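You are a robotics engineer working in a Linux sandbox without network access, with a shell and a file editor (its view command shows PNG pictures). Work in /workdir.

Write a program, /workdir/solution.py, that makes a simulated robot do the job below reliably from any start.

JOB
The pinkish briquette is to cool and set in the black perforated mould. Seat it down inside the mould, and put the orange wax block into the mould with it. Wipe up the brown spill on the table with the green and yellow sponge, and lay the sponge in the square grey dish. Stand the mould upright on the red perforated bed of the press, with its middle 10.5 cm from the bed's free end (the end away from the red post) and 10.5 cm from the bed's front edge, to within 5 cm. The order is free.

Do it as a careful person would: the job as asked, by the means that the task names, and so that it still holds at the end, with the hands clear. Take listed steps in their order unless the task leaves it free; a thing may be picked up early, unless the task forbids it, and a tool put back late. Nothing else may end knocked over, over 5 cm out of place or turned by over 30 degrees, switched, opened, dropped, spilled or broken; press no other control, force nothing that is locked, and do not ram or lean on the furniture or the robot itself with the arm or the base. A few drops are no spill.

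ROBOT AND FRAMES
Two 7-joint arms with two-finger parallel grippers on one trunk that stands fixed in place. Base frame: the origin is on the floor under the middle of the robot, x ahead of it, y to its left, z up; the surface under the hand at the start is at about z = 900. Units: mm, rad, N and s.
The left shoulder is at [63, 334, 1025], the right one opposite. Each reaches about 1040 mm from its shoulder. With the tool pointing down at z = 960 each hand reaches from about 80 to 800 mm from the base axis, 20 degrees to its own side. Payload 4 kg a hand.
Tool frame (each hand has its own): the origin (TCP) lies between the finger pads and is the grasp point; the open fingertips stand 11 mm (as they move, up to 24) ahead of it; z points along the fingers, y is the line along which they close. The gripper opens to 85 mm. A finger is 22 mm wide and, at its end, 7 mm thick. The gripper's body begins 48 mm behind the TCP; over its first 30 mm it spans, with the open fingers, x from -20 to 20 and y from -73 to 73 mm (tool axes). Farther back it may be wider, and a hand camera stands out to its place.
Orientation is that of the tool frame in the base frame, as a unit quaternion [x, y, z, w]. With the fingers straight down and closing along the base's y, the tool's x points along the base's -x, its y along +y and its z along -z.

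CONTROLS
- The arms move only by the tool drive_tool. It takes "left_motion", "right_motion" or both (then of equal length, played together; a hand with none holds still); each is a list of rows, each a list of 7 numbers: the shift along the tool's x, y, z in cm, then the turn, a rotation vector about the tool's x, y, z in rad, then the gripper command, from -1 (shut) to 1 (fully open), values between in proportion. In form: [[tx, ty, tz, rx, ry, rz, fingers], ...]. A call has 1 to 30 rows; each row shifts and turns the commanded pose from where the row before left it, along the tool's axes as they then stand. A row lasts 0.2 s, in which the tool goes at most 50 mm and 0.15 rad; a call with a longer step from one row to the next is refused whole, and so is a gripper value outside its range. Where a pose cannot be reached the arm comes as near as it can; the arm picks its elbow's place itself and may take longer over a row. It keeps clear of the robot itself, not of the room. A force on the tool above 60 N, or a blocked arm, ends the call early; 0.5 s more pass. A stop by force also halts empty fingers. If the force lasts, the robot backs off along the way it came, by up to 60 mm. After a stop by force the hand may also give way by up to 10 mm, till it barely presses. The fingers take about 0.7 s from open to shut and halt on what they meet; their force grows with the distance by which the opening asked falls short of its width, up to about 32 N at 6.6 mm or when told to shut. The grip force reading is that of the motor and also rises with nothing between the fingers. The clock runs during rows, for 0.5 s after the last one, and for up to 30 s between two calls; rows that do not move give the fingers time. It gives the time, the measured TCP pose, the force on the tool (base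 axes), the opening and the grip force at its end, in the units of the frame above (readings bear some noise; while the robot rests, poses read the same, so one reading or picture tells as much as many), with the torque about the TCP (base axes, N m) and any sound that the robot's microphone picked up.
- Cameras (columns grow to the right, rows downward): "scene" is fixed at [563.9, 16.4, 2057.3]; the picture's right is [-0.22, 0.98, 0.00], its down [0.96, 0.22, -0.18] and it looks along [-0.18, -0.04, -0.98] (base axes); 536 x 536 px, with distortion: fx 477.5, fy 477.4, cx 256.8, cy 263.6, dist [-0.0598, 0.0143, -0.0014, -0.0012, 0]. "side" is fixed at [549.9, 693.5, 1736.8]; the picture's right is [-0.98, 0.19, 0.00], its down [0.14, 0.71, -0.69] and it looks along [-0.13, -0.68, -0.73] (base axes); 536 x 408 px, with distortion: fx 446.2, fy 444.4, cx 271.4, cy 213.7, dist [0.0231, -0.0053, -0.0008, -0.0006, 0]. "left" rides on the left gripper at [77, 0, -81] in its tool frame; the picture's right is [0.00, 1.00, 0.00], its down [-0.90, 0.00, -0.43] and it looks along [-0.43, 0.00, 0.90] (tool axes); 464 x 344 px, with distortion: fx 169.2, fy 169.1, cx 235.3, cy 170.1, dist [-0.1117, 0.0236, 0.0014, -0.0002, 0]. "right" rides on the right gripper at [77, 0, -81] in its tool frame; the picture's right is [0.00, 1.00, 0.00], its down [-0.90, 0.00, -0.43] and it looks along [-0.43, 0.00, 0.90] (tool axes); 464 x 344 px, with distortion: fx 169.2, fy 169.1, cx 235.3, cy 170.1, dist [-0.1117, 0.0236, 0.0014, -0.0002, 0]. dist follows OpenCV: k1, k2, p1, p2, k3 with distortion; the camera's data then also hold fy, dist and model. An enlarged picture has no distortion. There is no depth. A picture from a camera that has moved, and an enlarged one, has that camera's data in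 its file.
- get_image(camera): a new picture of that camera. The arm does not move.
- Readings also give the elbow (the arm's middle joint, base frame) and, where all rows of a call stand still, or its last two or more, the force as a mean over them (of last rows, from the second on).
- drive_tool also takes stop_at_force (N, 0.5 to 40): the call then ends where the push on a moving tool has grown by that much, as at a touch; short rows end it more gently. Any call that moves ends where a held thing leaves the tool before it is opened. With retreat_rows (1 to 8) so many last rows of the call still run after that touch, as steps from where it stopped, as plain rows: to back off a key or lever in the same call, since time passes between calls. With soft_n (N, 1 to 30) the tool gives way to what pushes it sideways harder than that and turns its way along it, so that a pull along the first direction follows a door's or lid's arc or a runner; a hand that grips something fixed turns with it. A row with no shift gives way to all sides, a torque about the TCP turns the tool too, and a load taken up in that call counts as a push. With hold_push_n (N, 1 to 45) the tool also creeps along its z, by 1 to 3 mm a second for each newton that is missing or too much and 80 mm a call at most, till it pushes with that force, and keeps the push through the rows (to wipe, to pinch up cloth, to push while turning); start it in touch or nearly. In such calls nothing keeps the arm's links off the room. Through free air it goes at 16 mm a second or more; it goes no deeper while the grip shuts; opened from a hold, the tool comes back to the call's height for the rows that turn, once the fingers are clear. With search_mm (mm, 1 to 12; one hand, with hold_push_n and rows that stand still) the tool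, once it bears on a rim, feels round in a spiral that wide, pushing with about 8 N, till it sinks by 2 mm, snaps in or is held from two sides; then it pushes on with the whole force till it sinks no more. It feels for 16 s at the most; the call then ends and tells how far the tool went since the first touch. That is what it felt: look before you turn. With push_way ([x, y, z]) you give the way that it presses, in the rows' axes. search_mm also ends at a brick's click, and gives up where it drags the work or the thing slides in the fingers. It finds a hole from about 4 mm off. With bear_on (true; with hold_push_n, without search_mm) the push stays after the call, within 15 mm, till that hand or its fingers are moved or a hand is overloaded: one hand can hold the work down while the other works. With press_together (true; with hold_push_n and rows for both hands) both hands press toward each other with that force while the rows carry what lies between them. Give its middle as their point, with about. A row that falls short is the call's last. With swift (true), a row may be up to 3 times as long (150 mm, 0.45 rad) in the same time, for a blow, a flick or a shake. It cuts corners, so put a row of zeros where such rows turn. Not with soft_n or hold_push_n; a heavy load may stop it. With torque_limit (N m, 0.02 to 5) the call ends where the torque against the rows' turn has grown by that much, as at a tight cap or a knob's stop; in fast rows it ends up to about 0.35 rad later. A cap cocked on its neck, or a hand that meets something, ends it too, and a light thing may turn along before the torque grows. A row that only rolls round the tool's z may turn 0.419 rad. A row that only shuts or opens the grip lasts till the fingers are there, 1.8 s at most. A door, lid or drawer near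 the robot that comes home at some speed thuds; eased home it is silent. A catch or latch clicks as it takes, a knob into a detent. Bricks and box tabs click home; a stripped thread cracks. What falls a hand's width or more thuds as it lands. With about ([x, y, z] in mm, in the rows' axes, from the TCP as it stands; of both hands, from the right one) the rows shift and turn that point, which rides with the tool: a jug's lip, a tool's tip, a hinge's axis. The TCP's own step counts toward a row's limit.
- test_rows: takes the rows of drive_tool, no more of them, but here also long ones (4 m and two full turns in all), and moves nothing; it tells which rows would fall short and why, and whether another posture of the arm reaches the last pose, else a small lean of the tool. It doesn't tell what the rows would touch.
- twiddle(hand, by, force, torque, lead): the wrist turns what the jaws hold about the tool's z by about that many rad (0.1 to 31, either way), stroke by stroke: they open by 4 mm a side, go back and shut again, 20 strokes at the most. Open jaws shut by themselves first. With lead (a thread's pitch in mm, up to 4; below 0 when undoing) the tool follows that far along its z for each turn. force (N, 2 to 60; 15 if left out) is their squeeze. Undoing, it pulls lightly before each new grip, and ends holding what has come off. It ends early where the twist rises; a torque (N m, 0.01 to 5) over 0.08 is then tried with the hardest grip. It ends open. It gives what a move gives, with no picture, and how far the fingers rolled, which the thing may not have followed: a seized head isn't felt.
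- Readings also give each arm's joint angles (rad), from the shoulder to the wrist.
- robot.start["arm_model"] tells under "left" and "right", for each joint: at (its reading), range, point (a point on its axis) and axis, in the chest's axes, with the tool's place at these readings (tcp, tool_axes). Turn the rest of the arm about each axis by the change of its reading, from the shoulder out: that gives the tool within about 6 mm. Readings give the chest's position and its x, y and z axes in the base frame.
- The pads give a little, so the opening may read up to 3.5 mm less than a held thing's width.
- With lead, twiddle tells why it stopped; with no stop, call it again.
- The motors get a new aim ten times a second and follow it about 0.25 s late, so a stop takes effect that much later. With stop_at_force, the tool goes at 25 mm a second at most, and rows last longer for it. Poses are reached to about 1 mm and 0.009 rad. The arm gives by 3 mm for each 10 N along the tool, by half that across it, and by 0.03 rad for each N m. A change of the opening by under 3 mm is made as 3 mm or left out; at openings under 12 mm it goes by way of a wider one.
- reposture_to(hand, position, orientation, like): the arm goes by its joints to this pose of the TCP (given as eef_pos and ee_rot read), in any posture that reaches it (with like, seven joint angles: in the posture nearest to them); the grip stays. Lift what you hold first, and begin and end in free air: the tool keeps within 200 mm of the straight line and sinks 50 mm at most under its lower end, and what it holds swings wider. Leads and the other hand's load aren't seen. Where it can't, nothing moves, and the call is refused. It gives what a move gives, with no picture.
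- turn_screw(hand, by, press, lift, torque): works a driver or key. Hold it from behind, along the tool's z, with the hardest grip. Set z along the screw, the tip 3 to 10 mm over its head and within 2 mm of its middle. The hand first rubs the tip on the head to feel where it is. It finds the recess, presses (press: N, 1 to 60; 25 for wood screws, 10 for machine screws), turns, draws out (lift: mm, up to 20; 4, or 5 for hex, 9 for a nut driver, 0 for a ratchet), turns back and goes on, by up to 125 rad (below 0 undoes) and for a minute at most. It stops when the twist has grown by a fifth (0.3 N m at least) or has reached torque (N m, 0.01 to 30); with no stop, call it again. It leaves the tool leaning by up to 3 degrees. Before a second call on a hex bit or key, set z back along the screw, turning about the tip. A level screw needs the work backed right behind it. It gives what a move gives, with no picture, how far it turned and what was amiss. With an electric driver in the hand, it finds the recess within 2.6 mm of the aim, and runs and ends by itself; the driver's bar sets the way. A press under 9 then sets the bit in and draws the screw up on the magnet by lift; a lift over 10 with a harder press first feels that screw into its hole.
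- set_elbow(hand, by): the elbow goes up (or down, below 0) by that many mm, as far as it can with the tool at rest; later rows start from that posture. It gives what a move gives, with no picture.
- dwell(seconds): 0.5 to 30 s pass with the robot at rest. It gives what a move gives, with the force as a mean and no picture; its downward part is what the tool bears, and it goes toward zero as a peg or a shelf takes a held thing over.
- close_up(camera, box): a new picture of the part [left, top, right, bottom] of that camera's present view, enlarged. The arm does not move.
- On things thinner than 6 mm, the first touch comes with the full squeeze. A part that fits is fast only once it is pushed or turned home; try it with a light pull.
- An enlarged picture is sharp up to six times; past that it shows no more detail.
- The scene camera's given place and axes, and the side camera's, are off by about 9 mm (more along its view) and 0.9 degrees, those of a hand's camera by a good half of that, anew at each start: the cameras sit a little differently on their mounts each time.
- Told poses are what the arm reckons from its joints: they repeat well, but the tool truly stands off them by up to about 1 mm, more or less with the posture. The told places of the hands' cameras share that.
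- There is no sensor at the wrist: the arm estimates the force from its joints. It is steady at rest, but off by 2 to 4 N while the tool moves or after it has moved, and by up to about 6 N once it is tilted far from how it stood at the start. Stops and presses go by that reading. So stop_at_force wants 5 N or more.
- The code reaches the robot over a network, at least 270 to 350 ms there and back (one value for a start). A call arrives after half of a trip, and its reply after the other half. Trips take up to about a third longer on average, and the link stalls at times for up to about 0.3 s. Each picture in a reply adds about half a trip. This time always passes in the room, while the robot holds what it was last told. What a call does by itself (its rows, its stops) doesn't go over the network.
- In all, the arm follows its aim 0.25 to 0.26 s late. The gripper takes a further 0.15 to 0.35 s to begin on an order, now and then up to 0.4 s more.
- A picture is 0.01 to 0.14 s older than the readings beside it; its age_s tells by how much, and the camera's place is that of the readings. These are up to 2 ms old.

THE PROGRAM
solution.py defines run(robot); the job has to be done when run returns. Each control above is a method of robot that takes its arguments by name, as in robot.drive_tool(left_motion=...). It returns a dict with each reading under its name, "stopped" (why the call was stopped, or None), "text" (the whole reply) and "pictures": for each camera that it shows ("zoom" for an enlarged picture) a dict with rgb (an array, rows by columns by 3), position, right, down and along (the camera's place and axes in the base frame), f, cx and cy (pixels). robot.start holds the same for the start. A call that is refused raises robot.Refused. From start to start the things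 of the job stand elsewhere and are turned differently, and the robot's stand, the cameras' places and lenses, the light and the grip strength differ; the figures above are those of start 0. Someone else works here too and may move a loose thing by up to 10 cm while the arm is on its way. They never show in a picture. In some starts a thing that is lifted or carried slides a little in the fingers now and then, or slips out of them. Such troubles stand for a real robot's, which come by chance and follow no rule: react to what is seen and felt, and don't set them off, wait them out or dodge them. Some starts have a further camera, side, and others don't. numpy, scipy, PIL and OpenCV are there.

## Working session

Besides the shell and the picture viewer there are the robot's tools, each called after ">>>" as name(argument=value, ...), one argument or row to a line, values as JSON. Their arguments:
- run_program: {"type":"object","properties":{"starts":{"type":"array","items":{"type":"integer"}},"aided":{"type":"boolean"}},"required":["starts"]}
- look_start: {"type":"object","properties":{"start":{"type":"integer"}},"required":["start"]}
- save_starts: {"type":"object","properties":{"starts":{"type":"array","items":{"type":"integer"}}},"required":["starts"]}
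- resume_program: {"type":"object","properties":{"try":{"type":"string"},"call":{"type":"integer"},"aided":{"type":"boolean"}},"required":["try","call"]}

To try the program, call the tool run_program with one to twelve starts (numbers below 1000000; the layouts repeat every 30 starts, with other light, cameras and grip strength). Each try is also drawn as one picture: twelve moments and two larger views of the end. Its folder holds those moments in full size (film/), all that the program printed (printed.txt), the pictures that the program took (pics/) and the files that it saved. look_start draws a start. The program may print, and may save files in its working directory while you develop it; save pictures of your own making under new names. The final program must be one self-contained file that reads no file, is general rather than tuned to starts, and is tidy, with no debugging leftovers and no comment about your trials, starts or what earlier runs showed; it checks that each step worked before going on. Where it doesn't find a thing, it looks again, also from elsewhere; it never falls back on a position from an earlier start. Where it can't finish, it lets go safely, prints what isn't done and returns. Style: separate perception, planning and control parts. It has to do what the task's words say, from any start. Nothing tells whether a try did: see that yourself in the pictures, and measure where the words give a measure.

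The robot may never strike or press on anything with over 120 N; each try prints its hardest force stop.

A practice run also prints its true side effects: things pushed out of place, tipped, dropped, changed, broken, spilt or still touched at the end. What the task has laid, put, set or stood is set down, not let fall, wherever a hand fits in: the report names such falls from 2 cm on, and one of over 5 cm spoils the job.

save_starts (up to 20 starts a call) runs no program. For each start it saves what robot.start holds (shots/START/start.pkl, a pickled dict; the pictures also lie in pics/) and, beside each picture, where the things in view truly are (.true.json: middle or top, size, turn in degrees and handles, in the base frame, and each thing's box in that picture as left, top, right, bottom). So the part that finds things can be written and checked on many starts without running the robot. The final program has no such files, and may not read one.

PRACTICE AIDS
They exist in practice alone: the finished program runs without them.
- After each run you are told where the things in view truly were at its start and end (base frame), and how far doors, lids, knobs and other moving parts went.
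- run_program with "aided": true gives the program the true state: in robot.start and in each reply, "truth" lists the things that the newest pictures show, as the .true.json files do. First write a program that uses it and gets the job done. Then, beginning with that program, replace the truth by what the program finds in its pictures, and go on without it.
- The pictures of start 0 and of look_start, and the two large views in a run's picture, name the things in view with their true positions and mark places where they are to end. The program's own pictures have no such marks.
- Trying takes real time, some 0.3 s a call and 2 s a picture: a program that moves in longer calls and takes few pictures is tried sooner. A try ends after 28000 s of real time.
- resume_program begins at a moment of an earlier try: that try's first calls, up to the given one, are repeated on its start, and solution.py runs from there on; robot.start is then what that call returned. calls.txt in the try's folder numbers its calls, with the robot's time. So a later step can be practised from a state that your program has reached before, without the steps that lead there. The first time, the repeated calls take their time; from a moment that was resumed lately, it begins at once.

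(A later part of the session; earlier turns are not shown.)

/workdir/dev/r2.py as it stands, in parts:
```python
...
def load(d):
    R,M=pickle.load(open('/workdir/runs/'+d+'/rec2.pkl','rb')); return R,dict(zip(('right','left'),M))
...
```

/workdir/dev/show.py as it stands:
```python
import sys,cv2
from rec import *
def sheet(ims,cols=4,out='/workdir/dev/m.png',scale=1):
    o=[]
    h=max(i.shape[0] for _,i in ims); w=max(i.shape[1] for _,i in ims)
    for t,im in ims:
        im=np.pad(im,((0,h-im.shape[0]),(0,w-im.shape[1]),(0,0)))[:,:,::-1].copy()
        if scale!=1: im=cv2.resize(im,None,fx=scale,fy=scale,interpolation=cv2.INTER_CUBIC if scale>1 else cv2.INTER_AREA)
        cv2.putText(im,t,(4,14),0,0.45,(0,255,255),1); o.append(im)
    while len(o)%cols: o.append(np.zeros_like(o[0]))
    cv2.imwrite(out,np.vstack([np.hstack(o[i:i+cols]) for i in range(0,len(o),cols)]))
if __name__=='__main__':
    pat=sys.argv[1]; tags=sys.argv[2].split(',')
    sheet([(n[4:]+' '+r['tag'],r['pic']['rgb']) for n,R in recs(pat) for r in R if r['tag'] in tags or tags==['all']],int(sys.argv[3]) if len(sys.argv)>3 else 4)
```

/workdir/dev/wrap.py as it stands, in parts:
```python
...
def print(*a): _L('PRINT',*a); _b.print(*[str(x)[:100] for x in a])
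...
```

>>> run_program(
  starts=[31,33,35,36,37,38,39,40,41,42,43,44],
  aided=true,
)

```text
start 31: the program ran to its end; ended at 377 s after 207 calls; force stops 0; side effects: none; picture: runs/014_start31/film.png
truly, at the start (base frame, mm): wet paper briquette middle [421.0, 430.0, 928.0], turned 171.0 degrees; briquette mould middle [488.0, 91.0, 950.0], turned -77.0 degrees; wax block middle [590.0, 300.0, 911.0], turned -90.0 degrees; sponge middle [452.0, -264.0, 916.0]; clip dish middle [437.0, -408.0, 912.0], turned 85.0 degrees; press loading bed top [780.0, 205.0, 945.0], turned -90.0 degrees; briquette press ram middle [780.0, -45.0, 1092.0], slid to 0.0 (shut -2.0, open 50.0)
truly, at the end (base frame, mm): wet paper briquette middle [777.0, 201.0, 977.0], turned 90.0 degrees; briquette mould middle [775.0, 225.0, 995.0], turned -90.0 degrees; wax block middle [776.0, 204.0, 1017.0], turned 180.0 degrees; sponge middle [436.0, -409.0, 920.0]; clip dish middle [437.0, -408.0, 912.0], turned 85.0 degrees; press loading bed top [780.0, 205.0, 945.0], turned -90.0 degrees; rubber glove middle [610.0, 563.0, 1028.0], its own corners [[647.0, 617.0, 973.0], [655.0, 519.0, 973.0], [585.0, 530.0, 952.0], [574.0, 608.0, 975.0]], 35% lying open
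truly, parts that move: briquette press ram slides from -2 (shut) to 50 (open) mm: 0 at the start, 0 to 0 on the way, 0 at the end; briquette press lever turns from 0 (shut) to 38 (open) degrees: -0 at the start, -0 to -0 on the way, -0 at the end

start 33: the program ran to its end; ended at 386 s after 210 calls; force stops 0; side effects: none; picture: runs/014_start33/film.png
truly, at the start (base frame, mm): wet paper briquette middle [328.0, 379.0, 928.0], turned 5.0 degrees; briquette mould middle [428.0, 127.0, 950.0], turned -89.0 degrees; wax block middle [540.0, 250.0, 911.0], turned -90.0 degrees; sponge middle [512.0, -272.0, 916.0]; clip dish middle [519.0, -458.0, 912.0], turned 69.0 degrees; press loading bed top [730.0, 155.0, 945.0], turned -90.0 degrees; briquette press ram middle [730.0, -95.0, 1092.0], slid to 0.0 (shut -2.0, open 50.0); briquette press lever middle [730.0, 90.0, 1324.0], turned to -0.0 degrees (shut 0.0, open 38.0); rubber glove middle [560.0, 513.0, 1028.0], its own corners [[597.0, 567.0, 973.0], [605.0, 469.0, 973.0], [535.0, 480.0, 952.0], [524.0, 558.0, 975.0]], 35% lying open
truly, at the end (base frame, mm): wet paper briquette middle [729.0, 150.0, 977.0], turned 89.0 degrees; briquette mould middle [726.0, 174.0, 995.0], turned -90.0 degrees; wax block middle [726.0, 151.0, 1017.0], turned 179.0 degrees; sponge middle [519.0, -459.0, 920.0]; clip dish middle [519.0, -458.0, 912.0], turned 69.0 degrees; press loading bed top [730.0, 155.0, 945.0], turned -90.0 degrees; rubber glove middle [560.0, 513.0, 1028.0], its own corners [[597.0, 567.0, 973.0], [605.0, 469.0, 973.0], [535.0, 480.0, 952.0], [524.0, 558.0, 975.0]], 35% lying open; rubber glove middle [595.0, 642.0, 1026.0], its own corners [[596.0, 695.0, 979.0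], [540.0, 617.0, 981.0], [595.0, 589.0, 959.0], [642.0, 654.0, 942.0]], 32% lying open
truly, parts that move: briquette press ram slides from -2 (shut) to 50 (open) mm: 0 at the start, 0 to 0 on the way, 0 at the end; briquette press lever turns from 0 (shut) to 38 (open) degrees: -0 at the start, -0 to -0 on the way, -0 at the end; wipes tub lid turns from 0 (shut) to 120 (open) degrees: -0 at the start, -0 to -0 on the way, -0 at the end

start 35: the program ran to its end; ended at 385 s after 211 calls; force stops 0; side effects: none; picture: runs/014_start35/film.png
truly, at the start (base frame, mm): wet paper briquette middle [440.0, 320.0, 928.0], turned 0.0 degrees; briquette mould middle [388.0, 63.0, 950.0], turned 167.0 degrees; wax block middle [540.0, 250.0, 911.0], turned -90.0 degrees; sponge middle [389.0, -372.0, 916.0]; clip dish middle [656.0, -423.0, 912.0], turned 6.0 degrees; press loading bed top [730.0, 155.0, 945.0], turned -90.0 degrees; briquette press ram middle [730.0, -95.0, 1092.0], slid to 0.0 (shut -2.0, open 50.0); briquette press lever middle [730.0, 90.0, 1324.0], turned to -0.0 degrees (shut 0.0, open 38.0); rubber glove middle [560.0, 513.0, 1028.0], its own corners [[597.0, 567.0, 973.0], [605.0, 469.0, 973.0], [535.0, 480.0, 952.0], [524.0, 558.0, 975.0]], 35% lying open
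truly, at the end (base frame, mm): wet paper briquette middle [724.0, 174.0, 977.0], turned -91.0 degrees; briquette mould middle [726.0, 156.0, 995.0], turned 90.0 degrees; wax block middle [725.0, 177.0, 1017.0], turned 180.0 degrees; sponge middle [655.0, -423.0, 920.0]; clip dish middle [656.0, -423.0, 912.0], turned 6.0 degrees; press loading bed top [730.0, 155.0, 945.0], turned -90.0 degrees; rubber glove middle [560.0, 513.0, 1028.0], its own corners [[597.0, 567.0, 973.0], [605.0, 469.0, 973.0], [535.0, 480.0, 952.0], [524.0, 558.0, 975.0]], 35% lying open; rubber glove middle [595.0, 642.0, 1026.0], its own corners [[596.0, 695.0, 979.0], [539.0, 617.0, 981.0], [595.0, 589.0, 959.0], [642.0, 654.0, 942.0]], 32% lying open
truly, parts that move: briquette press ram slides from -2 (shut) to 50 (open) mm: 0 at the start, 0 to 0 on the way, 0 at the end; briquette press lever turns from 0 (shut) to 38 (open) degrees: -0 at the start, -0 to -0 on the way, -0 at the end; wipes tub lid turns from 0 (shut) to 120 (open) degrees: -0 at the start, -0 to -0 on the way, -0 at the end

start 36: the program ran to its end; ended at 851 s after 520 calls; force stops 0; side effects: none; picture: runs/014_start36/film.png
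truly, at the start (base frame, mm): wet paper briquette middle [302.0, 330.0, 928.0], turned -3.0 degrees; briquette mould middle [400.0, 80.0, 950.0], turned 0.0 degrees; wax block middle [490.0, 250.0, 911.0], turned -90.0 degrees; sponge middle [457.0, -270.0, 916.0]; clip dish middle [631.0, -368.0, 912.0], turned 166.0 degrees; press loading bed top [680.0, 155.0, 945.0], turned -90.0 degrees; briquette press ram middle [680.0, -95.0, 1092.0], slid to 0.0 (shut -2.0, open 50.0); briquette press lever middle [680.0, 90.0, 1324.0], turned to -0.0 degrees (shut 0.0, open 38.0); rubber glove middle [510.0, 513.0, 1028.0], its own corners [[547.0, 567.0, 973.0], [555.0, 469.0, 973.0], [485.0, 480.0, 952.0], [474.0, 558.0, 975.0]], 35% lying open
truly, at the end (base frame, mm): wet paper briquette middle [302.0, 331.0, 928.0], turned -3.0 degrees; briquette mould middle [396.0, 156.0, 955.0], turned 90.0 degrees; wax block middle [490.0, 252.0, 911.0], turned -91.0 degrees; sponge middle [629.0, -368.0, 920.0]; clip dish middle [631.0, -368.0, 912.0], turned 166.0 degrees; press loading bed top [680.0, 155.0, 945.0], turned -90.0 degrees; rubber glove middle [510.0, 513.0, 1028.0], its own corners [[547.0, 567.0, 973.0], [555.0, 469.0, 973.0], [485.0, 480.0, 952.0], [474.0, 558.0, 975.0]], 35% lying open; rubber glove middle [545.0, 642.0, 1026.0], its own corners [[546.0, 695.0, 979.0], [490.0, 617.0, 981.0], [545.0, 589.0, 959.0], [592.0, 654.0, 942.0]], 32% lying open; pulp wad middle [615.0, 550.0, 952.0], turned -54.0 degrees; wax marker middle [562.0, -624.0, 913.0], turned -158.0 degrees; pulp wad middle [645.0, 455.0, 952.0], turned -83.0 degrees
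truly, parts that move: briquette press ram slides from -2 (shut) to 50 (open) mm: 0 at the start, 0 to 0 on the way, 0 at the end; briquette press lever turns from 0 (shut) to 38 (open) degrees: -0 at the start, -0 to -0 on the way, -0 at the end; wipes tub lid turns from 0 (shut) to 120 (open) degrees: -0 at the start, -0 to -0 on the way, -0 at the end
Setback in 'stand the mould': stopped in row 12 (left hand): the held thing left the tool; the comma
Setback in 'stand the mould': the mould is not where the hand came down
Setback in 'stand the mould': the mould is not where the hand came down
Setback in 'stand the mould': the mould is not where the hand came down
Setback in 'stand the mould': the mould is not where the hand came down
Setback in 'stand the mould': the mould is not where the hand came down
Setback in 'stand the mould': the mould is not where the hand came down
Setback in 'stand the mould': the mould is not where the hand came down
Setback in 'stand the mould': the mould is not where the hand came down
Setback in 'stand the mould': the mould is not where the hand came down
Not done: the mould on the press with the briquette and the wax in it.

start 37: the program ran to its end; ended at 393 s after 222 calls; force stops 0; side effects: none; picture: runs/014_start37/film.png
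truly, at the start (base frame, mm): wet paper briquette middle [440.0, 270.0, 928.0], turned 0.0 degrees; briquette mould middle [406.0, 32.0, 950.0], turned 99.0 degrees; wax block middle [540.0, 200.0, 911.0], turned -90.0 degrees; sponge middle [371.0, -318.0, 916.0]; clip dish middle [544.0, -453.0, 912.0], turned -125.0 degrees; press loading bed top [730.0, 105.0, 945.0], turned -90.0 degrees; rubber glove middle [560.0, 463.0, 1028.0], its own corners [[597.0, 517.0, 973.0], [605.0, 419.0, 973.0], [535.0, 430.0, 952.0], [524.0, 508.0, 975.0]], 35% lying open; briquette press ram middle [730.0, -145.0, 1092.0], slid to 0.0 (shut -2.0, open 50.0); briquette press lever middle [730.0, 40.0, 1324.0], turned to -0.0 degrees (shut 0.0, open 38.0)
truly, at the end (base frame, mm): wet paper briquette middle [726.0, 124.0, 977.0], turned -90.0 degrees; briquette mould middle [725.0, 104.0, 995.0], turned 90.0 degrees; wax block middle [727.0, 124.0, 1017.0], turned 179.0 degrees; sponge middle [548.0, -455.0, 920.0]; clip dish middle [544.0, -453.0, 912.0], turned -125.0 degrees; press loading bed top [730.0, 105.0, 945.0], turned -90.0 degrees; rubber glove middle [560.0, 463.0, 1028.0], its own corners [[597.0, 517.0, 973.0], [605.0, 419.0, 973.0], [535.0, 430.0, 952.0], [524.0, 508.0, 975.0]], 35% lying open; rubber glove middle [595.0, 592.0, 1026.0], its own corners [[596.0, 645.0, 979.0], [540.0, 567.0, 981.0], [595.0, 539.0, 959.0], [642.0, 604.0, 942.0]], 32% lying open
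truly, parts that move: briquette press ram slides from -2 (shut) to 50 (open) mm: 0 at the start, 0 to 0 on the way, 0 at the end; briquette press lever turns from 0 (shut) to 38 (open) degrees: -0 at the start, -0 to -0 on the way, -0 at the end; wipes tub lid turns from 0 (shut) to 120 (open) degrees: -0 at the start, -0 to -0 on the way, -0 at the end

start 38: the program ran to its end; ended at 380 s after 206 calls; force stops 0; side effects: none; picture: runs/014_start38/film.png
truly, at the start (base frame, mm): wet paper briquette middle [390.0, 320.0, 928.0], turned 0.0 degrees; briquette mould middle [313.0, 59.0, 950.0], turned 2.0 degrees; wax block middle [490.0, 250.0, 911.0], turned -90.0 degrees; sponge middle [314.0, -291.0, 916.0]; clip dish middle [374.0, -440.0, 912.0], turned 105.0 degrees; press loading bed top [680.0, 155.0, 945.0], turned -90.0 degrees; briquette press lever middle [680.0, 90.0, 1324.0], turned to -0.0 degrees (shut 0.0, open 38.0); briquette press ram middle [680.0, -95.0, 1092.0], slid to 0.0 (shut -2.0, open 50.0); rubber glove middle [510.0, 513.0, 1028.0], its own corners [[547.0, 567.0, 973.0], [555.0, 469.0, 973.0], [485.0, 480.0, 952.0], [474.0, 558.0, 975.0]], 35% lying open
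truly, at the end (base frame, mm): wet paper briquette middle [679.0, 172.0, 977.0], turned -90.0 degrees; briquette mould middle [679.0, 154.0, 995.0], turned 90.0 degrees; wax block middle [681.0, 174.0, 1017.0], turned 180.0 degrees; sponge middle [374.0, -439.0, 920.0]; clip dish middle [374.0, -440.0, 912.0], turned 105.0 degrees; press loading bed top [680.0, 155.0, 945.0], turned -90.0 degrees; rubber glove middle [510.0, 513.0, 1028.0], its own corners [[547.0, 567.0, 973.0], [555.0, 469.0, 973.0], [485.0, 480.0, 952.0], [474.0, 558.0, 975.0]], 35% lying open; rubber glove middle [545.0, 642.0, 1026.0], its own corners [[546.0, 695.0, 979.0], [489.0, 617.0, 981.0], [545.0, 589.0, 959.0], [592.0, 654.0, 942.0]], 32% lying open; pulp wad middle [615.0, 550.0, 952.0], turned -54.0 degrees; wax marker middle [562.0, -623.0, 913.0], turned -158.0 degrees; pulp wad middle [645.0, 455.0, 952.0], turned -83.0 degrees
truly, parts that move: briquette press lever turns from 0 (shut) to 38 (open) degrees: -0 at the start, -0 to -0 on the way, -0 at the end; briquette press ram slides from -2 (shut) to 50 (open) mm: 0 at the start, 0 to 0 on the way, 0 at the end

start 39: the program ran to its end; ended at 400 s after 224 calls; force stops 0; side effects: none; picture: runs/014_start39/film.png
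truly, at the start (base frame, mm): wet paper briquette middle [490.0, 320.0, 928.0], turned 0.0 degrees; briquette mould middle [427.0, 57.0, 950.0], turned 5.0 degrees; wax block middle [590.0, 250.0, 911.0], turned -90.0 degrees; sponge middle [403.0, -382.0, 916.0]; clip dish middle [622.0, -355.0, 912.0], turned -20.0 degrees; press loading bed top [780.0, 155.0, 945.0], turned -90.0 degrees; briquette press ram middle [780.0, -95.0, 1092.0], slid to 0.0 (shut -2.0, open 50.0); briquette press lever middle [780.0, 90.0, 1324.0], turned to -0.0 degrees (shut 0.0, open 38.0)
truly, at the end (base frame, mm): wet paper briquette middle [775.0, 166.0, 977.0], turned -91.0 degrees; briquette mould middle [775.0, 149.0, 995.0], turned 89.0 degrees; wax block middle [776.0, 167.0, 1017.0], turned 179.0 degrees; sponge middle [622.0, -357.0, 920.0]; clip dish middle [622.0, -355.0, 912.0], turned -20.0 degrees; press loading bed top [780.0, 155.0, 945.0], turned -90.0 degrees; rubber glove middle [610.0, 513.0, 1028.0], its own corners [[647.0, 567.0, 973.0], [655.0, 469.0, 973.0], [585.0, 480.0, 952.0], [574.0, 558.0, 975.0]], 35% lying open; rubber glove middle [645.0, 642.0, 1026.0], its own corners [[646.0, 695.0, 979.0], [590.0, 617.0, 981.0], [645.0, 589.0, 959.0], [692.0, 654.0, 942.0]], 32% lying open
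truly, parts that move: briquette press ram slides from -2 (shut) to 50 (open) mm: 0 at the start, 0 to 0 on the way, 0 at the end; briquette press lever turns from 0 (shut) to 38 (open) degrees: -0 at the start, -0 to -0 on the way, -0 at the end
Setback in 'add the wax': the left hand fell short of its aim

start 40: the program ran to its end; ended at 391 s after 213 calls; force stops 0; side effects: none; picture: runs/014_start40/film.png
truly, at the start (base frame, mm): wet paper briquette middle [440.0, 270.0, 928.0], turned 0.0 degrees; briquette mould middle [457.0, 39.0, 950.0], turned 101.0 degrees; wax block middle [540.0, 200.0, 911.0], turned -90.0 degrees; sponge middle [372.0, -350.0, 916.0]; clip dish middle [504.0, -526.0, 912.0], turned -167.0 degrees; press loading bed top [730.0, 105.0, 945.0], turned -90.0 degrees; briquette press lever middle [730.0, 40.0, 1324.0], turned to -0.0 degrees (shut 0.0, open 38.0); briquette press ram middle [730.0, -145.0, 1092.0], slid to 0.0 (shut -2.0, open 50.0)
truly, at the end (base frame, mm): wet paper briquette middle [726.0, 123.0, 977.0], turned -90.0 degrees; briquette mould middle [726.0, 105.0, 995.0], turned 90.0 degrees; wax block middle [727.0, 125.0, 1017.0], turned 180.0 degrees; sponge middle [504.0, -526.0, 920.0]; clip dish middle [504.0, -526.0, 912.0], turned -167.0 degrees; rubber glove middle [560.0, 463.0, 1028.0], its own corners [[597.0, 517.0, 973.0], [605.0, 419.0, 973.0], [535.0, 430.0, 952.0], [524.0, 508.0, 975.0]], 35% lying open; rubber glove middle [595.0, 592.0, 1026.0], its own corners [[596.0, 645.0, 979.0], [540.0, 567.0, 981.0], [595.0, 539.0, 959.0], [642.0, 604.0, 942.0]], 32% lying open
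truly, parts that move: briquette press lever turns from 0 (shut) to 38 (open) degrees: -0 at the start, -0 to -0 on the way, -0 at the end; briquette press ram slides from -2 (shut) to 50 (open) mm: 0 at the start, 0 to 0 on the way, 0 at the end; wipes tub lid turns from 0 (shut) to 120 (open) degrees: -0 at the start, -0 to -0 on the way, -0 at the end

start 41: the program ran to its end; ended at 415 s after 228 calls; force stops 0; side effects: none; picture: runs/014_start41/film.png
truly, at the start (base frame, mm): wet paper briquette middle [371.0, 417.0, 928.0], turned 13.0 degrees; briquette mould middle [450.0, 80.0, 950.0], turned 0.0 degrees; wax block middle [540.0, 250.0, 911.0], turned -90.0 degrees; sponge middle [420.0, -427.0, 916.0]; clip dish middle [665.0, -375.0, 912.0], turned 58.0 degrees; press loading bed top [730.0, 155.0, 945.0], turned -90.0 degrees; briquette press ram middle [730.0, -95.0, 1092.0], slid to 0.0 (shut -2.0, open 50.0); briquette press lever middle [730.0, 90.0, 1324.0], turned to -0.0 degrees (shut 0.0, open 38.0); rubber glove middle [560.0, 513.0, 1028.0], its own corners [[597.0, 567.0, 973.0], [605.0, 469.0, 973.0], [535.0, 480.0, 952.0], [524.0, 558.0, 975.0]], 35% lying open
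truly, at the end (base frame, mm): wet paper briquette middle [729.0, 172.0, 977.0], turned 90.0 degrees; briquette mould middle [729.0, 154.0, 995.0], turned 89.0 degrees; wax block middle [729.0, 175.0, 1017.0], turned 179.0 degrees; sponge middle [665.0, -376.0, 920.0]; clip dish middle [665.0, -375.0, 912.0], turned 58.0 degrees; press loading bed top [730.0, 155.0, 945.0], turned -90.0 degrees; rubber glove middle [560.0, 513.0, 1028.0], its own corners [[597.0, 567.0, 973.0], [605.0, 469.0, 973.0], [535.0, 480.0, 952.0], [524.0, 558.0, 975.0]], 35% lying open; rubber glove middle [595.0, 642.0, 1026.0], its own corners [[596.0, 695.0, 979.0], [540.0, 617.0, 981.0], [595.0, 589.0, 959.0], [642.0, 654.0, 942.0]], 32% lying open
truly, parts that move: briquette press ram slides from -2 (shut) to 50 (open) mm: 0 at the start, 0 to 0 on the way, 0 at the end; briquette press lever turns from 0 (shut) to 38 (open) degrees: -0 at the start, -0 to -0 on the way, -0 at the end; wipes tub lid turns from 0 (shut) to 120 (open) degrees: -0 at the start, -0 to -0 on the way, -0 at the end

start 42: the program ran to its end; ended at 117 s after 64 calls; force stops 0; side effects: sponge was laid on the spill, not wiped over it; picture: runs/014_start42/film.png
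truly, at the start (base frame, mm): wet paper briquette middle [402.0, 291.0, 928.0], turned -178.0 degrees; briquette mould middle [520.0, 80.0, 950.0], turned -178.0 degrees; wax block middle [590.0, 250.0, 911.0], turned -90.0 degrees; sponge middle [479.0, -398.0, 916.0]; clip dish middle [720.0, -380.0, 912.0], turned -121.0 degrees; press loading bed top [780.0, 155.0, 945.0], turned -90.0 degrees; briquette press ram middle [780.0, -95.0, 1092.0], slid to 0.0 (shut -2.0, open 50.0)
truly, at the end (base frame, mm): wet paper briquette middle [402.0, 291.0, 928.0], turned -178.0 degrees; briquette mould middle [761.0, 178.0, 995.0], turned -90.0 degrees; wax block middle [590.0, 250.0, 911.0], turned -90.0 degrees; sponge middle [479.0, -398.0, 916.0]; clip dish middle [720.0, -380.0, 912.0], turned -121.0 degrees; press loading bed top [780.0, 155.0, 945.0], turned -90.0 degrees; briquette press ram middle [780.0, -95.0, 1092.0], slid to 0.0 (shut -2.0, open 50.0); briquette press lever middle [780.0, 90.0, 1324.0], turned to -0.0 degrees (shut 0.0, open 38.0); pulp wad middle [845.0, 430.0, 952.0], turned -82.0 degrees; pulp wad middle [745.0, 455.0, 952.0], turned -83.0 degrees; rubber glove middle [610.0, 513.0, 1028.0], its own corners [[647.0, 567.0, 973.0], [655.0, 469.0, 973.0], [585.0, 480.0, 952.0], [574.0, 558.0, 975.0]], 35% lying open; pulp tub middle [805.0, 530.0, 1026.0], turned 50.0 degrees; pulp wad middle [805.0, 530.0, 952.0], turned -51.0 degrees; pulp wad middle [900.0, 520.0, 952.0], turned -85.0 degrees
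truly, parts that move: briquette press ram slides from -2 (shut) to 50 (open) mm: 0 at the start, 0 to 0 on the way, 0 at the end; briquette press lever turns from 0 (shut) to 38 (open) degrees: -0 at the start, -0 to -0 on the way, -0 at the end
Setback in 'stand the mould': the left hand fell short of its aim
Giving up: the left hand fell short of its aim
Not done: the mould on the press with the briquette and the wax in it.
Not done: the spill wiped up and the sponge in the dish.

start 43: the program ran to its end; ended at 361 s after 209 calls; force stops 0; side effects: none; picture: runs/014_start43/film.png
truly, at the start (base frame, mm): wet paper briquette middle [343.0, 317.0, 928.0], turned 156.0 degrees; briquette mould middle [406.0, 79.0, 950.0], turned -85.0 degrees; wax block middle [540.0, 300.0, 911.0], turned -90.0 degrees; sponge middle [339.0, -266.0, 916.0]; clip dish middle [666.0, -352.0, 912.0], turned -25.0 degrees; press loading bed top [730.0, 205.0, 945.0], turned -90.0 degrees; briquette press ram middle [730.0, -45.0, 1092.0], slid to 0.0 (shut -2.0, open 50.0); briquette press lever middle [730.0, 140.0, 1324.0], turned to -0.0 degrees (shut 0.0, open 38.0)
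truly, at the end (base frame, mm): wet paper briquette middle [727.0, 201.0, 977.0], turned 91.0 degrees; briquette mould middle [723.0, 224.0, 995.0], turned -89.0 degrees; wax block middle [725.0, 202.0, 1017.0], turned 180.0 degrees; sponge middle [665.0, -350.0, 920.0]; clip dish middle [666.0, -352.0, 912.0], turned -25.0 degrees; press loading bed top [730.0, 205.0, 945.0], turned -90.0 degrees; rubber glove middle [560.0, 563.0, 1028.0], its own corners [[597.0, 617.0, 973.0], [605.0, 519.0, 973.0], [535.0, 530.0, 952.0], [524.0, 608.0, 975.0]], 35% lying open
truly, parts that move: briquette press ram slides from -2 (shut) to 50 (open) mm: 0 at the start, 0 to 0 on the way, 0 at the end; briquette press lever turns from 0 (shut) to 38 (open) degrees: -0 at the start, -0 to -0 on the way, -0 at the end; wipes tub lid turns from 0 (shut) to 120 (open) degrees: -0 at the start, -0 to -0 on the way, -0 at the end

start 44: the program ran to its end; ended at 387 s after 212 calls; force stops 0; side effects: none; picture: runs/014_start44/film.png
truly, at the start (base frame, mm): wet paper briquette middle [341.0, 403.0, 928.0], turned 15.0 degrees; briquette mould middle [427.0, 131.0, 950.0], turned -1.0 degrees; wax block middle [540.0, 300.0, 911.0], turned -90.0 degrees; sponge middle [531.0, -276.0, 916.0]; clip dish middle [538.0, -419.0, 912.0], turned 26.0 degrees; press loading bed top [730.0, 205.0, 945.0], turned -90.0 degrees; briquette press ram middle [730.0, -45.0, 1092.0], slid to 0.0 (shut -2.0, open 50.0); briquette press lever middle [730.0, 140.0, 1324.0], turned to -0.0 degrees (shut 0.0, open 38.0)
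truly, at the end (base frame, mm): wet paper briquette middle [725.0, 204.0, 977.0], turned 90.0 degrees; briquette mould middle [725.0, 224.0, 995.0], turned -90.0 degrees; wax block middle [725.0, 202.0, 1017.0], turned 179.0 degrees; sponge middle [537.0, -420.0, 920.0]; clip dish middle [538.0, -419.0, 912.0], turned 26.0 degrees; press loading bed top [730.0, 205.0, 945.0], turned -90.0 degrees; rubber glove middle [560.0, 563.0, 1028.0], its own corners [[597.0, 617.0, 973.0], [605.0, 519.0, 973.0], [535.0, 530.0, 952.0], [524.0, 608.0, 975.0]], 35% lying open; rubber glove middle [595.0, 692.0, 1026.0], its own corners [[596.0, 745.0, 979.0], [539.0, 667.0, 981.0], [595.0, 639.0, 959.0], [642.0, 704.0, 942.0]], 32% lying open
truly, parts that move: briquette press ram slides from -2 (shut) to 50 (open) mm: 0 at the start, 0 to 0 on the way, 0 at the end; briquette press lever turns from 0 (shut) to 38 (open) degrees: -0 at the start, -0 to -0 on the way, -0 at the end; wipes tub lid turns from 0 (shut) to 120 (open) degrees: -0 at the start, -0 to -0 on the way, -0 at the end
```

```bash
cd /workdir; grep -B12 -A12 'PRINT Setback' runs/014_start42/log.txt | cut -c1-330; echo ======; grep -B8 -A3 'PRINT Setback' runs/014_start39/log.txt | cut -c1-330; echo =====;  grep -m1 -B6 -A42 'PRINT Setback' runs/014_start36/log.txt | cut -c1-200
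```

```text
   #44 t=83 l rows 16 {'stop_at_force': 8} p [453.7  79.1 982.1] h -88 F [1.0, 0.2, 2.3] open 25.3 0.0 q [ 2.5 -0.7  1.8  1.8  0.3  0.8  0.8] 
   #45 t=85 l rows 2  p [453.9  79.1 982.5] h -87 F [0.7, 0.8, 2.4] open 4.0 18.3 q [ 2.5 -0.7  1.8  1.8  0.3  0.8  0.8] 
   #46 t=86 l rows 2  p [ 454.4   79.6 1007.3] h -88 F [-0.2, -0.5, -8.7] open 4.0 19.1 q [ 2.5 -0.6  1.8  1.8  0.3  0.9  0.8] 
> set_down 
   #47 t=87 l rows 3  p [ 453.5   79.8 1065.6] h -87 F [-0.2, -1.3, -8.8] open 4.0 19.3 q [ 2.4 -0.6  1.7  1.7  0.2  1.   0.8] 
   #48 t=91 l rows 12  p [ 509.4  107.4 1064.2] h -0 F [-0.4, -0.8, -8.5] open 4.0 19.3 q [ 3.  -0.2  2.3  1.8  0.7  0.9 -1. ] 
   #49 t=95 l rows 13  p [ 754.2  108.6 1061.1] h -0 F [0.9, 1.2, -5.5] open 4.0 18.8 q [ 3.1 -1.   1.6  0.9  1.5  1.5 -0.9] 
   >> left hand out of reach, approached as far as the arm can: row 13 (row 13: joint 1 at its end (1 is at the shoulder); short by 21.0 mm and 0.0 rad)
   #50 t=96 l rows 1 {'stop_at_force': 12.0} p [ 756.1  108.8 1062. ] h -0 F [-1.9, -0.7, -6.7] open 4.0 19.1 q [ 3.1 -1.   1.6  0.9  1.5  1.5 -0.9] 
   >> left hand out of reach, approached as far as the arm can: row 1 (row 1: joint 1 at its end (1 is at the shoulder); short by 20.0 mm and 0.0 rad)
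   #51 t=97 l rows 1 {'stop_at_force': 12.0} p [ 758.2  110.1 1061.7] h -0 F [-0.6, -0.7, -7.7] open 4.0 19.4 q [ 3.1 -1.   1.7  0.9  1.5  1.5 -0.9] 
   >> left hand out of reach, approached as far as the arm can: row 1 (row 1: joint 1 at its end (1 is at the shoulder); short by 17.0 mm and 0.017 rad)
PRINT Setback in 'stand the mould': the left hand fell short of its aim
> recover 
   #52 t=98 l rows 2  p [ 758.3  111.  1065.4] h 0 F [-1.0, 1.0, -6.7] open 4.0 19.2 q [ 3.1 -1.   1.7  0.9  1.5  1.5 -0.8] 
   >> left hand out of reach, approached as far as the arm can: row 1 (row 1: joint 1 at its end (1 is at the shoulder); short by 9.0 mm and 0.0 rad)
   #53 t=99 l rows 1 {'stop_at_force': 12.0} p [ 758.5  110.8 1068.1] h -0 F [1.5, -1.9, -5.4] open 4.0 18.8 q [ 3.1 -1.   1.7  0.9  1.5  1.5 -0.8] 
   >> left hand out of reach, approached as far as the arm can: row 1 (row 1: joint 1 at its end (1 is at the shoulder); short by 19.0 mm and 0.0 rad)
   #54 t=100 l rows 1 {'stop_at_force': 12.0} p [ 759.1  112.4 1072.3] h 0 F [-1.7, 0.7, -7.6] open 4.0 19.5 q [ 3.1 -1.   1.7  0.9  1.5  1.5 -0.8] 
   >> left hand out of reach, approached as far as the arm can: row 1 (row 1: joint 1 at its end (1 is at the shoulder); short by 15.0 mm and 0.0 rad)
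   #55 t=104 l rows 30 {'stop_at_force': 10} p [ 758.9  111.4 1027.3] h 0 F [1.0, -1.0, -1.5] open 4.0 19.3 q [ 3.  -1.1  1.7  1.   1.5  1.4 -0.9] STOP stopped in row 14 (left hand): the force on the tool changed by as much as was asked; the commanded 
> let_go 
   #56 t=106 l rows 2  p [ 758.5  112.8 1026.1] h 1 F [-1.9, -0.4, 2.1] open 24.8 0.0 q [ 3.  -1.1  1.7  1.   1.5  1.4 -0.9] 
   #57 t=108 l rows 2  p [ 759.5  112.5 1071.9] h 0 F [-1.6, -1.5, 3.6] open 24.8 0.0 q [ 3.1 -1.   1.7  0.9  1.5  1.5 -0.8] 
   >> left hand out of reach, approached as far as the arm can: row 2 (row 2: joint 1 at its end (1 is at the shoulder); short by 9.0 mm and 0.0 rad)
======
   #101 t=186 l rows 7  p [ 505.9  169.3 1109.7] h -0 F [1.7, 0.4, 0.4] open 85.2 0.0 q [ 2.6 -0.7  1.3  1.7  1.1  1.6 -1.3] 
   #102 t=190 l rows 12  p [ 507.1  223.9 1080.5] h 86 F [0.8, -2.5, 2.5] open 85.2 0.0 q [ 3.  -0.7  2.   1.3  0.9  1.9 -2.4] 
   #103 t=191 l rows 3  p [ 571.9  223.7 1079.2] h 85 F [-0.4, -3.2, 1.1] open 85.2 0.0 q [ 3.1 -0.9  1.8  1.   1.2  2.1 -2.3] 
   >> left hand out of reach, approached as far as the arm can: row 3 (row 3: joint 1, 6 at its end (1 is at the shoulder); short by 19.0 mm and 0.0 rad)
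   #104 t=192 l rows 1 {'stop_at_force': 12.0} p [ 576.   224.7 1078.9] h 85 F [1.0, -2.0, 2.2] open 85.2 0.1 q [ 3.1 -0.9  1.8  1.   1.2  2.  -2.3] 
   >> left hand out of reach, approached as far as the arm can: row 1 (row 1: joint 1, 6 at its end (1 is at the shoulder); short by 15.0 mm and 0.0 rad)
   #105 t=193 l rows 1 {'stop_at_force': 12.0} p [ 579.4  226.3 1078.7] h 85 F [0.6, -2.4, 1.9] open 85.2 0.0 q [ 3.1 -0.9  1.8  1.   1.2  2.  -2.3] 
   >> left hand out of reach, approached as far as the arm can: row 1 (row 1: joint 1, 6 at its end (1 is at the shoulder); short by 12.0 mm and 0.017 rad)
PRINT Setback in 'add the wax': the left hand fell short of its aim
> recover 
> inspect_press 
> find mould
=====
   #47 t=93 l rows 2  p [ 467.8   82.8 1010.4] h -90 F [1.9, -1.0, 2.1] open 6.8 0.5 q [ 2.5 -0.6  1.8  1.7  0.2  0.9  0.9] 
> set_down 
   #48 t=95 l rows 3  p [ 467.5   83.2 1062.2] h -90 F [0.9, 0.3, -6.2] open 4.3 29.2 q [ 2.5 -0.6  1.8  1.6  0.2  1.1  0.9] 
   #49 t=96 l rows 3  p [ 407.2   82.8 1064.5] h -90 F [1.1, -1.0, -7.4] open 5.2 30.3 q [ 2.3 -0.5  1.6  1.8  0.1  1.   0.9] 
   #50 t=100 l rows 12  p [ 406.6  220.9 1064.5] h -0 F [0.2, -4.4, -7.2] open 5.5 30.8 q [ 0.9 -0.2  0.3  2.1  0.5  0.8 -0.8] 
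   #51 t=103 l rows 13  p [ 641.   220.6 1092.6] h -0 F [-0.5, 0.2, 0.8] open 0.0 24.4 q [ 0.6  0.4  0.5  1.4 -0.2  0.9 -0.1] STOP stopped in row 12 (left hand): the held thing left the tool; the comm
PRINT Setback in 'stand the mould': stopped in row 12 (left hand): the held thing left the tool; the commanded pose is now the measured one
> recover 
   #52 t=105 l rows 2  p [ 639.9  220.1 1090.2] h -0 F [-0.8, 0.5, 1.0] open 19.9 0.0 q [ 0.6  0.4  0.5  1.4 -0.2  0.9 -0.1] 
   #53 t=106 l rows 1  p [ 638.8  220.7 1110.7] h -0 F [0.0, -2.0, 1.1] open 19.9 0.2 q [ 0.6  0.3  0.5  1.4 -0.1  1.  -0.1] 
   #54 t=108 l rows 2  p [ 638.8  220.2 1111.1] h -0 F [-0.2, -0.1, 0.6] open 84.8 0.0 q [ 0.6  0.3  0.5  1.4 -0.1  1.  -0.1] 
> inspect_press 
> find mould
> examine mould
   #55 t=110 l rows 2  p [ 615.9  174.4 1110.1] h -0 F [0.1, -0.4, 1.0] open 84.8 0.0 q [ 0.7  0.4  0.5  1.3 -0.1  1.1 -0.2] 
   #56 t=111 l rows 2  p [ 616.1  174.3 1110.2] h -0 F [-0.8, 0.7, 1.8] open 84.8 0.1 q [ 0.7  0.4  0.5  1.3 -0.1  1.1 -0.2] 
   #57 picture left rec 14
      refine mould [726.8 256.3 950. ] yaw 177.4 ERR [-330.8  -80.3   -5. ] -2.6 tilt 14 score 0.00 from [667.5 300.1 950. ]
      refine mould [454.7 167.7 950. ] yaw -147.4 ERR [-58.7   8.3  -5. ] 32.6 tilt 14 score 0.00 from [481.5 165.1 950. ]
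      refine mould [553.1 186.8 995. ] yaw -38.3 ERR [-157.1  -10.8   40. ] 141.7 tilt 14 score 0.00 from [640.5 174.1 995. ]
   #58 t=114 l rows 6  p [ 406.7  174.6 1110.7] h -0 F [0.8, -0.7, 2.5] open 84.8 0.1 q [ 1.  -0.1  0.3  1.9  0.4  1.1 -0.8] 
   #59 t=117 l rows 13  p [ 280.5  449.3 1110.3] h 270 F [-0.7, -0.9, 3.3] open 84.8 0.0 q [ 1.4 -0.7  0.9  1.8  0.6  1.8  1. ] 
   #60 t=119 l rows 3  p [ 279.6  450.  1200.4] h -90 F [-1.3, -1.3, -1.6] open 84.8 0.0 q [ 1.2 -0.5  0.9  1.5  0.4  2.   1.3] 
   #61 picture scene rec 15
   #62 picture side rec 16
      refine mould [389.7 140.9 950. ] yaw -179.6 ERR [ 6.3 35.1 -5. ] 0.4 tilt 14 score 1.63 from [384. 138. 950.]
      refine mould [389.7 141.1 950. ] yaw -179.6 ERR [ 6.3 34.9 -5. ] 0.4 tilt 14 score 1.57 from [432. 138. 950.]
      refine mould [389.6 141.  950. ] yaw -179.6 ERR [ 6.4 35.  -5. ] 0.4 tilt 14 score 1.58 from [320. 138. 950.]
> examine mould
   #63 t=124 l rows 13  p [ 364.5  140.5 1109.2] h 0 F [-0.9, 0.9, 0.2] open 84.8 0.0 q [ 0.4 -0.1 -0.4  1.9  0.3  1.1 -0.9] 
   #64 t=125 l rows 2  p [ 364.3  140.7 1109.6] h 0 F [-1.0, 0.5, 0.9] open 84.8 0.1 q [ 0.4 -0.1 -0.4  1.9  0.3  1.1 -0.9] 
   #65 picture left rec 17
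      refine mould [394.3 166.4 950. ] yaw -178.5 ERR [ 1.7  9.6 -5. ] 1.5 tilt 14 score 1.31 from [389.7 164.9 950. ]
      refine mould [394.3 166.4 950. ] yaw -178.5 ERR [ 1.7  9.6 -5. ] 1.5 tilt 14 score 1.31 from [437.7 164.9 950. ]
      refine mould [299.2 165.4 950. ] yaw 179.3 ERR [96.8 10.6 -5. ] -0.7 tilt 14 score 0.00 from [341.7 164.9 950. ]
      refine mould [394.3 166.3 950. ] yaw -178.5 ERR [ 1.7  9.7 -5. ] 1.5 tilt 14 score 1.31 from [389.7 140.9 950. ]
   #66 t=128 l rows 1  p [ 369.1  165.8 1110. ] h 2 F [0.4, -0.6, 1.3] open 84.8 0.1 q [ 0.4 -0.2 -0.3  1.9  0.3  1.1 -0.8] 
   #67 t=129 l rows 2  p [ 369.2  165.4 1109.8] h 1 F [0.2, -2.2, 0.7] open 84.8 0.1 q [ 0.4 -0.2 -0.3  1.9  0.3  1.1 -0.8] 
   #68 picture left rec 18
      refine mould [396.4 165.8 950. ] yaw 179.8 ERR [-0.4 10.2 -5. ] -0.2 tilt 14 score 1.48 from [388.3 166.3 950. ]
      refine mould [472.2 166.2 950. ] yaw -179.5 ERR [-76.2   9.8  -5. ] 0.5 tilt 14 score 0.93 from [436.3 166.3 950. ]
      refine mould [297.3 166.1 950. ] yaw 179.8 ERR [98.7  9.9 -5. ] -0.2 tilt 14 score 0.00 from [340.3 166.3 950. ]
      refine mould [396.4 165.8 950. ] yaw 179.8 ERR [-0.4 10.2 -5. ] -0.2 tilt 14 score 1.48 from [394.3 166.3 950. ]
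< examine mould mould [396.4 165.8 950. ] yaw 179.8 ERR [-0.4 10.2 -5. ] -0.2 tilt 14
< find mould mould [396.4 165.8 950. ] yaw 179.8 ERR [-0.4 10.2 -5. ] -0.2 tilt 14
< inspect_press  stand_the_mould
> stand_the_mould 
> take mould
> hover mould
```

```bash
cd /workdir; grep -E '^   #4[3-7] ' runs/014_start36/log.txt | cut -c1-200; cd dev; python3 r2.py 014_start36 13,18,19; python3 - <<'EOF'
import pickle
s=pickle.load(open('/workdir/shots/0/start.pkl','rb'))
m=s['arm_model']['left']
for k,v in m.items(): print(k,v)
EOF
grep -h 'joints allow' /workdir/runs/014_start42/calls.txt | head -2 | cut -c1-400
```

```text
   #43 picture left rec 13
   #44 t=86 l rows 1  p [ 466.8   82.3 1045.9] h -90 F [-0.1, -1.5, 1.8] open 25.2 0.0 q [ 2.5 -0.6  1.8  1.7  0.2  1.   0.9] 
   #45 t=90 l rows 16 {'stop_at_force': 8} p [466.8  82.4 982.9] h -90 F [0.1, 0.7, 5.2] open 25.2 0.0 q [ 2.5 -0.7  1.9  1.8  0.2  0.8  0.9] 
   #46 t=92 l rows 2  p [466.   82.2 982.8] h -90 F [-2.1, -0.9, 4.2] open 4.0 28.9 q [ 2.5 -0.7  1.9  1.8  0.2  0.8  0.9] 
   #47 t=93 l rows 2  p [ 467.8   82.8 1010.4] h -90 F [1.9, -1.0, 2.1] open 6.8 0.5 q [ 2.5 -0.6  1.8  1.7  0.2  0.9  0.9] 
at [0.70825, -0.00908, 0.21991, 1.30219, 0.00227, 1.84953, 2.65534]
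range [[-3.05433, 3.05433], [-2.19911, 2.19911], [-3.05433, 3.05433], [0.03491, 2.53073], [-3.05433, 3.05433], [-2.04204, 2.04204], [-3.05433, 3.05433]]
point [[60.0, 330.0, -128.4], [63.5, 334.1, 0.0], [66.2, 340.2, 210.4], [61.8, 335.8, 420.8], [235.8, 236.2, 477.9], [325.8, 188.3, 506.9], [325.5, 188.3, 339.4]]
axis [[0.0, 0.0, -1.0], [0.6505, 0.7595, 0.0], [-0.0069, 0.0059, 1.0], [0.4692, 0.8831, -0.002], [0.8496, -0.4507, 0.2739], [0.4686, 0.8834, 0.0003], [-0.001, 0.0008, -1.0]]
slides [False, False, False, False, False, False, False]
tcp [325.4, 188.4, 197.4]
tool_axes [[-1.0, 0.0014, 0.001], [0.0014, 1.0, 0.0008], [-0.001, 0.0008, -1.0]]
```

View /workdir/dev/m.png

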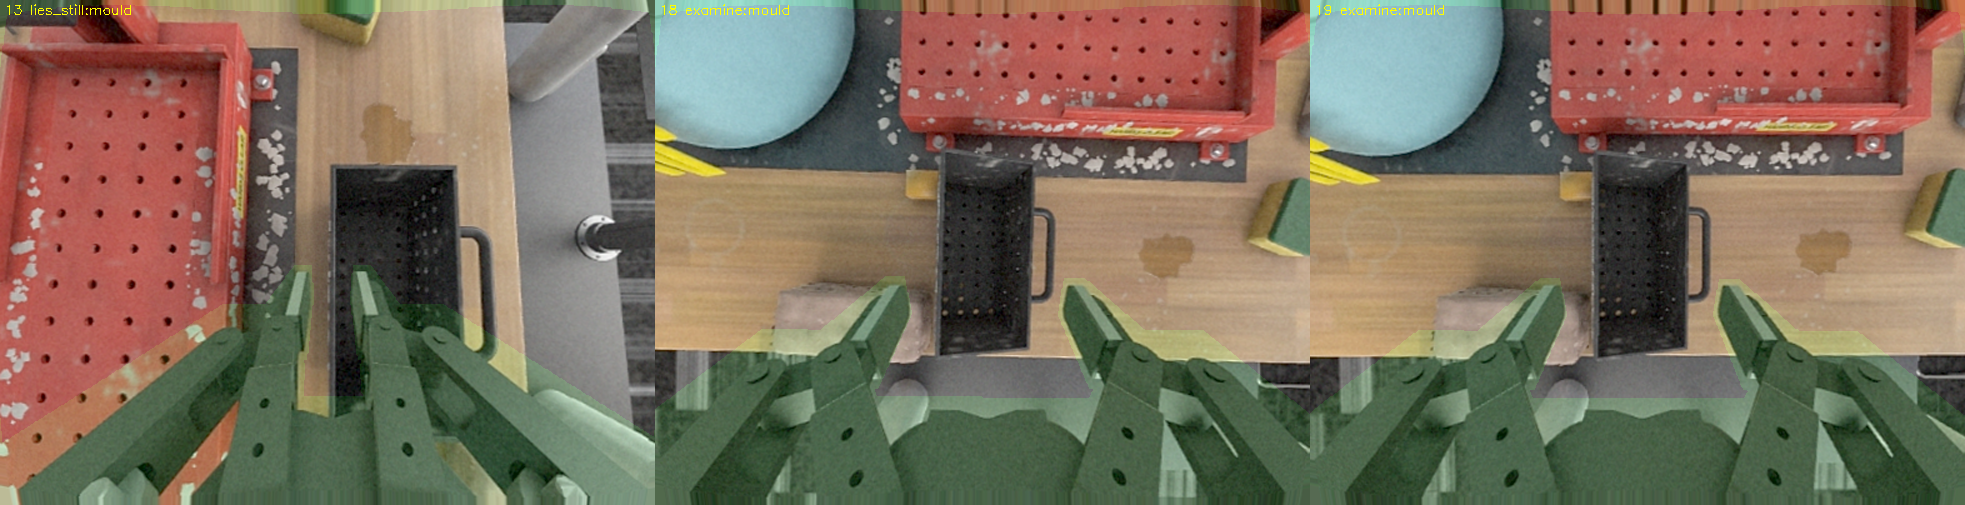

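```bash
cd /workdir/dev; cat > lg.py <<'EOF'
import re,glob,sys,numpy as np
def rows(path):
    tag=''
    for l in open(path):
        if l.startswith('> '): tag=l[2:].strip()
        m=re.match(r'\s+#(\d+) t=(\d+) (\w) rows (\d+) (\{.*\})? p \[(.*?)\] h (\S+) F \[(.*?)\] open (\S+) (\S+) q \[(.*?)\](.*)',l)
        if m: yield dict(n=int(m[1]),t=int(m[2]),side=m[3],opt=m[5],p=np.array(m[6].split(),float),h=float(m[7]),F=np.array(m[8].split(','),float),open=float(m[9]),g=float(m[10]),q=np.array(m[11].split(),float),stop=m[12].strip(),tag=tag)
if __name__=='__main__':
    for f in sorted(glob.glob('/workdir/runs/'+sys.argv[1]+'/log.txt')):
        o=[];last={}
        for r in rows(f):
            q=r['q']; s='-' if q[1]<-.05 and q[0]>1.57 else 'o' if q[1]<-.05 and q[0]>.8 else '+' if q[1]>.05 and abs(q[0])<1.57 else 'x' if q[1]>.05 else '.'
            if last.get(r['side'])!=s: o.append('%s%d%s'%(r['side'],r['n'],s)); last[r['side']]=s
        R=list(rows(f)); print(f.split('/')[-2],'maxq',np.abs([r['q'] for r in R]).max(0),' '.join(x for x in o if int(x[1:-1])>33)[:150])
EOF
python3 lg.py '014_*'
```

```text
014_start31 maxq [2.2 0.8 2.7 2.1 0.8 2.  2.3] l35+ l78. l79+ l121. l122+ l138. r140+ r143o r148+ r174o r177- r186o r187x l199+ l206.
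014_start33 maxq [3.1 1.  2.2 2.1 1.  2.1 2.2] l35. l39+ l61. l62o l75+ l76. l77+ l101. l102+ l119. l120+ l135. r138+ r141- r200o l203+ l208. l209o
014_start35 maxq [3.1 1.  2.2 2.2 1.1 2.  2.5] l35+ l49. l50+ l63. l64+ l77. l78o l79+ l103. l104+ l121. l122+ l137. l138o r140+ r143o r148- r201o l203. l204+ l209. l210o
014_start36 maxq [2.5 0.7 1.9 2.2 0.8 2.1 1.8] l35- l50o l51+ l58o l63. l247o r249. r252o r258+ r267. r269+ r281. r287+ r301. r306+ r313. r314o l316. l519o
014_start37 maxq [2.  0.8 2.7 2.2 0.8 2.  2.3] l35+ l39. l40+ l44. l45+ l61. l62+ l89. l90+ l132. l133+ l149o r151. r154o r160- r168x r169+ r182o r185+ r200. r203o r204+ r211x l214+ l221o
014_start38 maxq [1.5 0.9 1.4 2.4 0.9 2.  2.4] l39+ l48. l49+ l62. l63+ l76. l81+ l102. l103+ l119. l121+ l136. l137o r139. r142o r156+ r169o r186. r189o l198. l199+ l204. l205o
014_start39 maxq [3.1 1.1 2.3 2.1 1.5 2.1 2.7] l35- l151o r153+ r156o r161- r214o l216+ l223o
014_start40 maxq [1.9 0.7 2.1 2.3 0.8 2.  2.2] l35+ l48. l49+ l62. l63+ l77. l78+ l103o l107+ l124. l125+ l141. r143. r146o r156- r158o r160x r161+ r174. r177o r180- r191. r194o l205+ l212o
014_start41 maxq [3.1 0.9 2.1 2.2 1.  2.  2.3] l35+ l65. l66+ l79. l80o l93. l95+ l119. l120+ l137. l138+ l153. r156+ r160o r165- r218o l221+ l226.
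014_start42 maxq [3.1 1.1 2.3 2.  1.5 2.  1.8] l35-
014_start43 maxq [1.4 0.7 0.9 2.3 0.8 2.1 2.3] l35+ l48. l49+ l61. l67+ l74. l77+ l101. l102+ l119. l120+ l135. r138+ r141o r142. r146o r147. r151+ r153. r155+ r190. r191+ r198. r199o l202+ l207. l
014_start44 maxq [1.7 1.  1.8 2.2 0.8 2.1 2.1] l35+ l49. l50+ l63. l64o l77. l79+ l103. l104+ l121. l122+ l137. r140+ r143o r144. r145+ r193o r194- r201o l205+ l210.
```

```bash
cd /workdir; sed -n 36,40p runs/014_start42/calls.txt | cut -c1-120; cat > solution.py <<'EOF'
import numpy as np
from scipy.spatial.transform import Rotation as Ro
np.set_printoptions(precision=2,suppress=True)
def run(robot):
    r=robot.start
    def show(t,r): print(t,r.get('t'),np.array(r['left_eef_pos']),np.array(r['left_joint angles']),np.array(r['left_elbow']),r.get('stopped'))
    def go(r,d,n=4):
        R=Ro.from_quat(r['left_ee_rot']).as_matrix()
        return robot.drive_tool(left_motion=[[*(R.T@np.array(d)/10/n).tolist(),0,0,0,1]]*n)
    def flip(r):
        q=np.array(r['left_joint angles']); q[0]-=np.pi*np.sign(q[0]); q[2]-=np.pi*np.sign(q[2]); q[1]*=-1
        try:
            r=robot.reposture_to(hand='left',position=list(r['left_eef_pos']),orientation=list(r['left_ee_rot']),like=q.tolist()); show('flip',r); print([l[:250] for l in r['text'].split('\n') if not l.startswith(('left_','right_','chest','t:'))])
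        except robot.Refused as e: print('refused',e)
        return r
    show('start',r); r=go(r,[0,0,70]); show('up',r)
    r=flip(r); r=flip(r)
    r=robot.set_elbow(hand='left',by=200); show('elbow',r)
    r=flip(r)
    r=go(r,[0,0,-30]); show('down',r)
EOF
```

```text
36 68.8 s drive_tool
37 69.1 s get_image
38 71.7 s drive_tool
39 72.9 s drive_tool
40 76.2 s drive_tool
```

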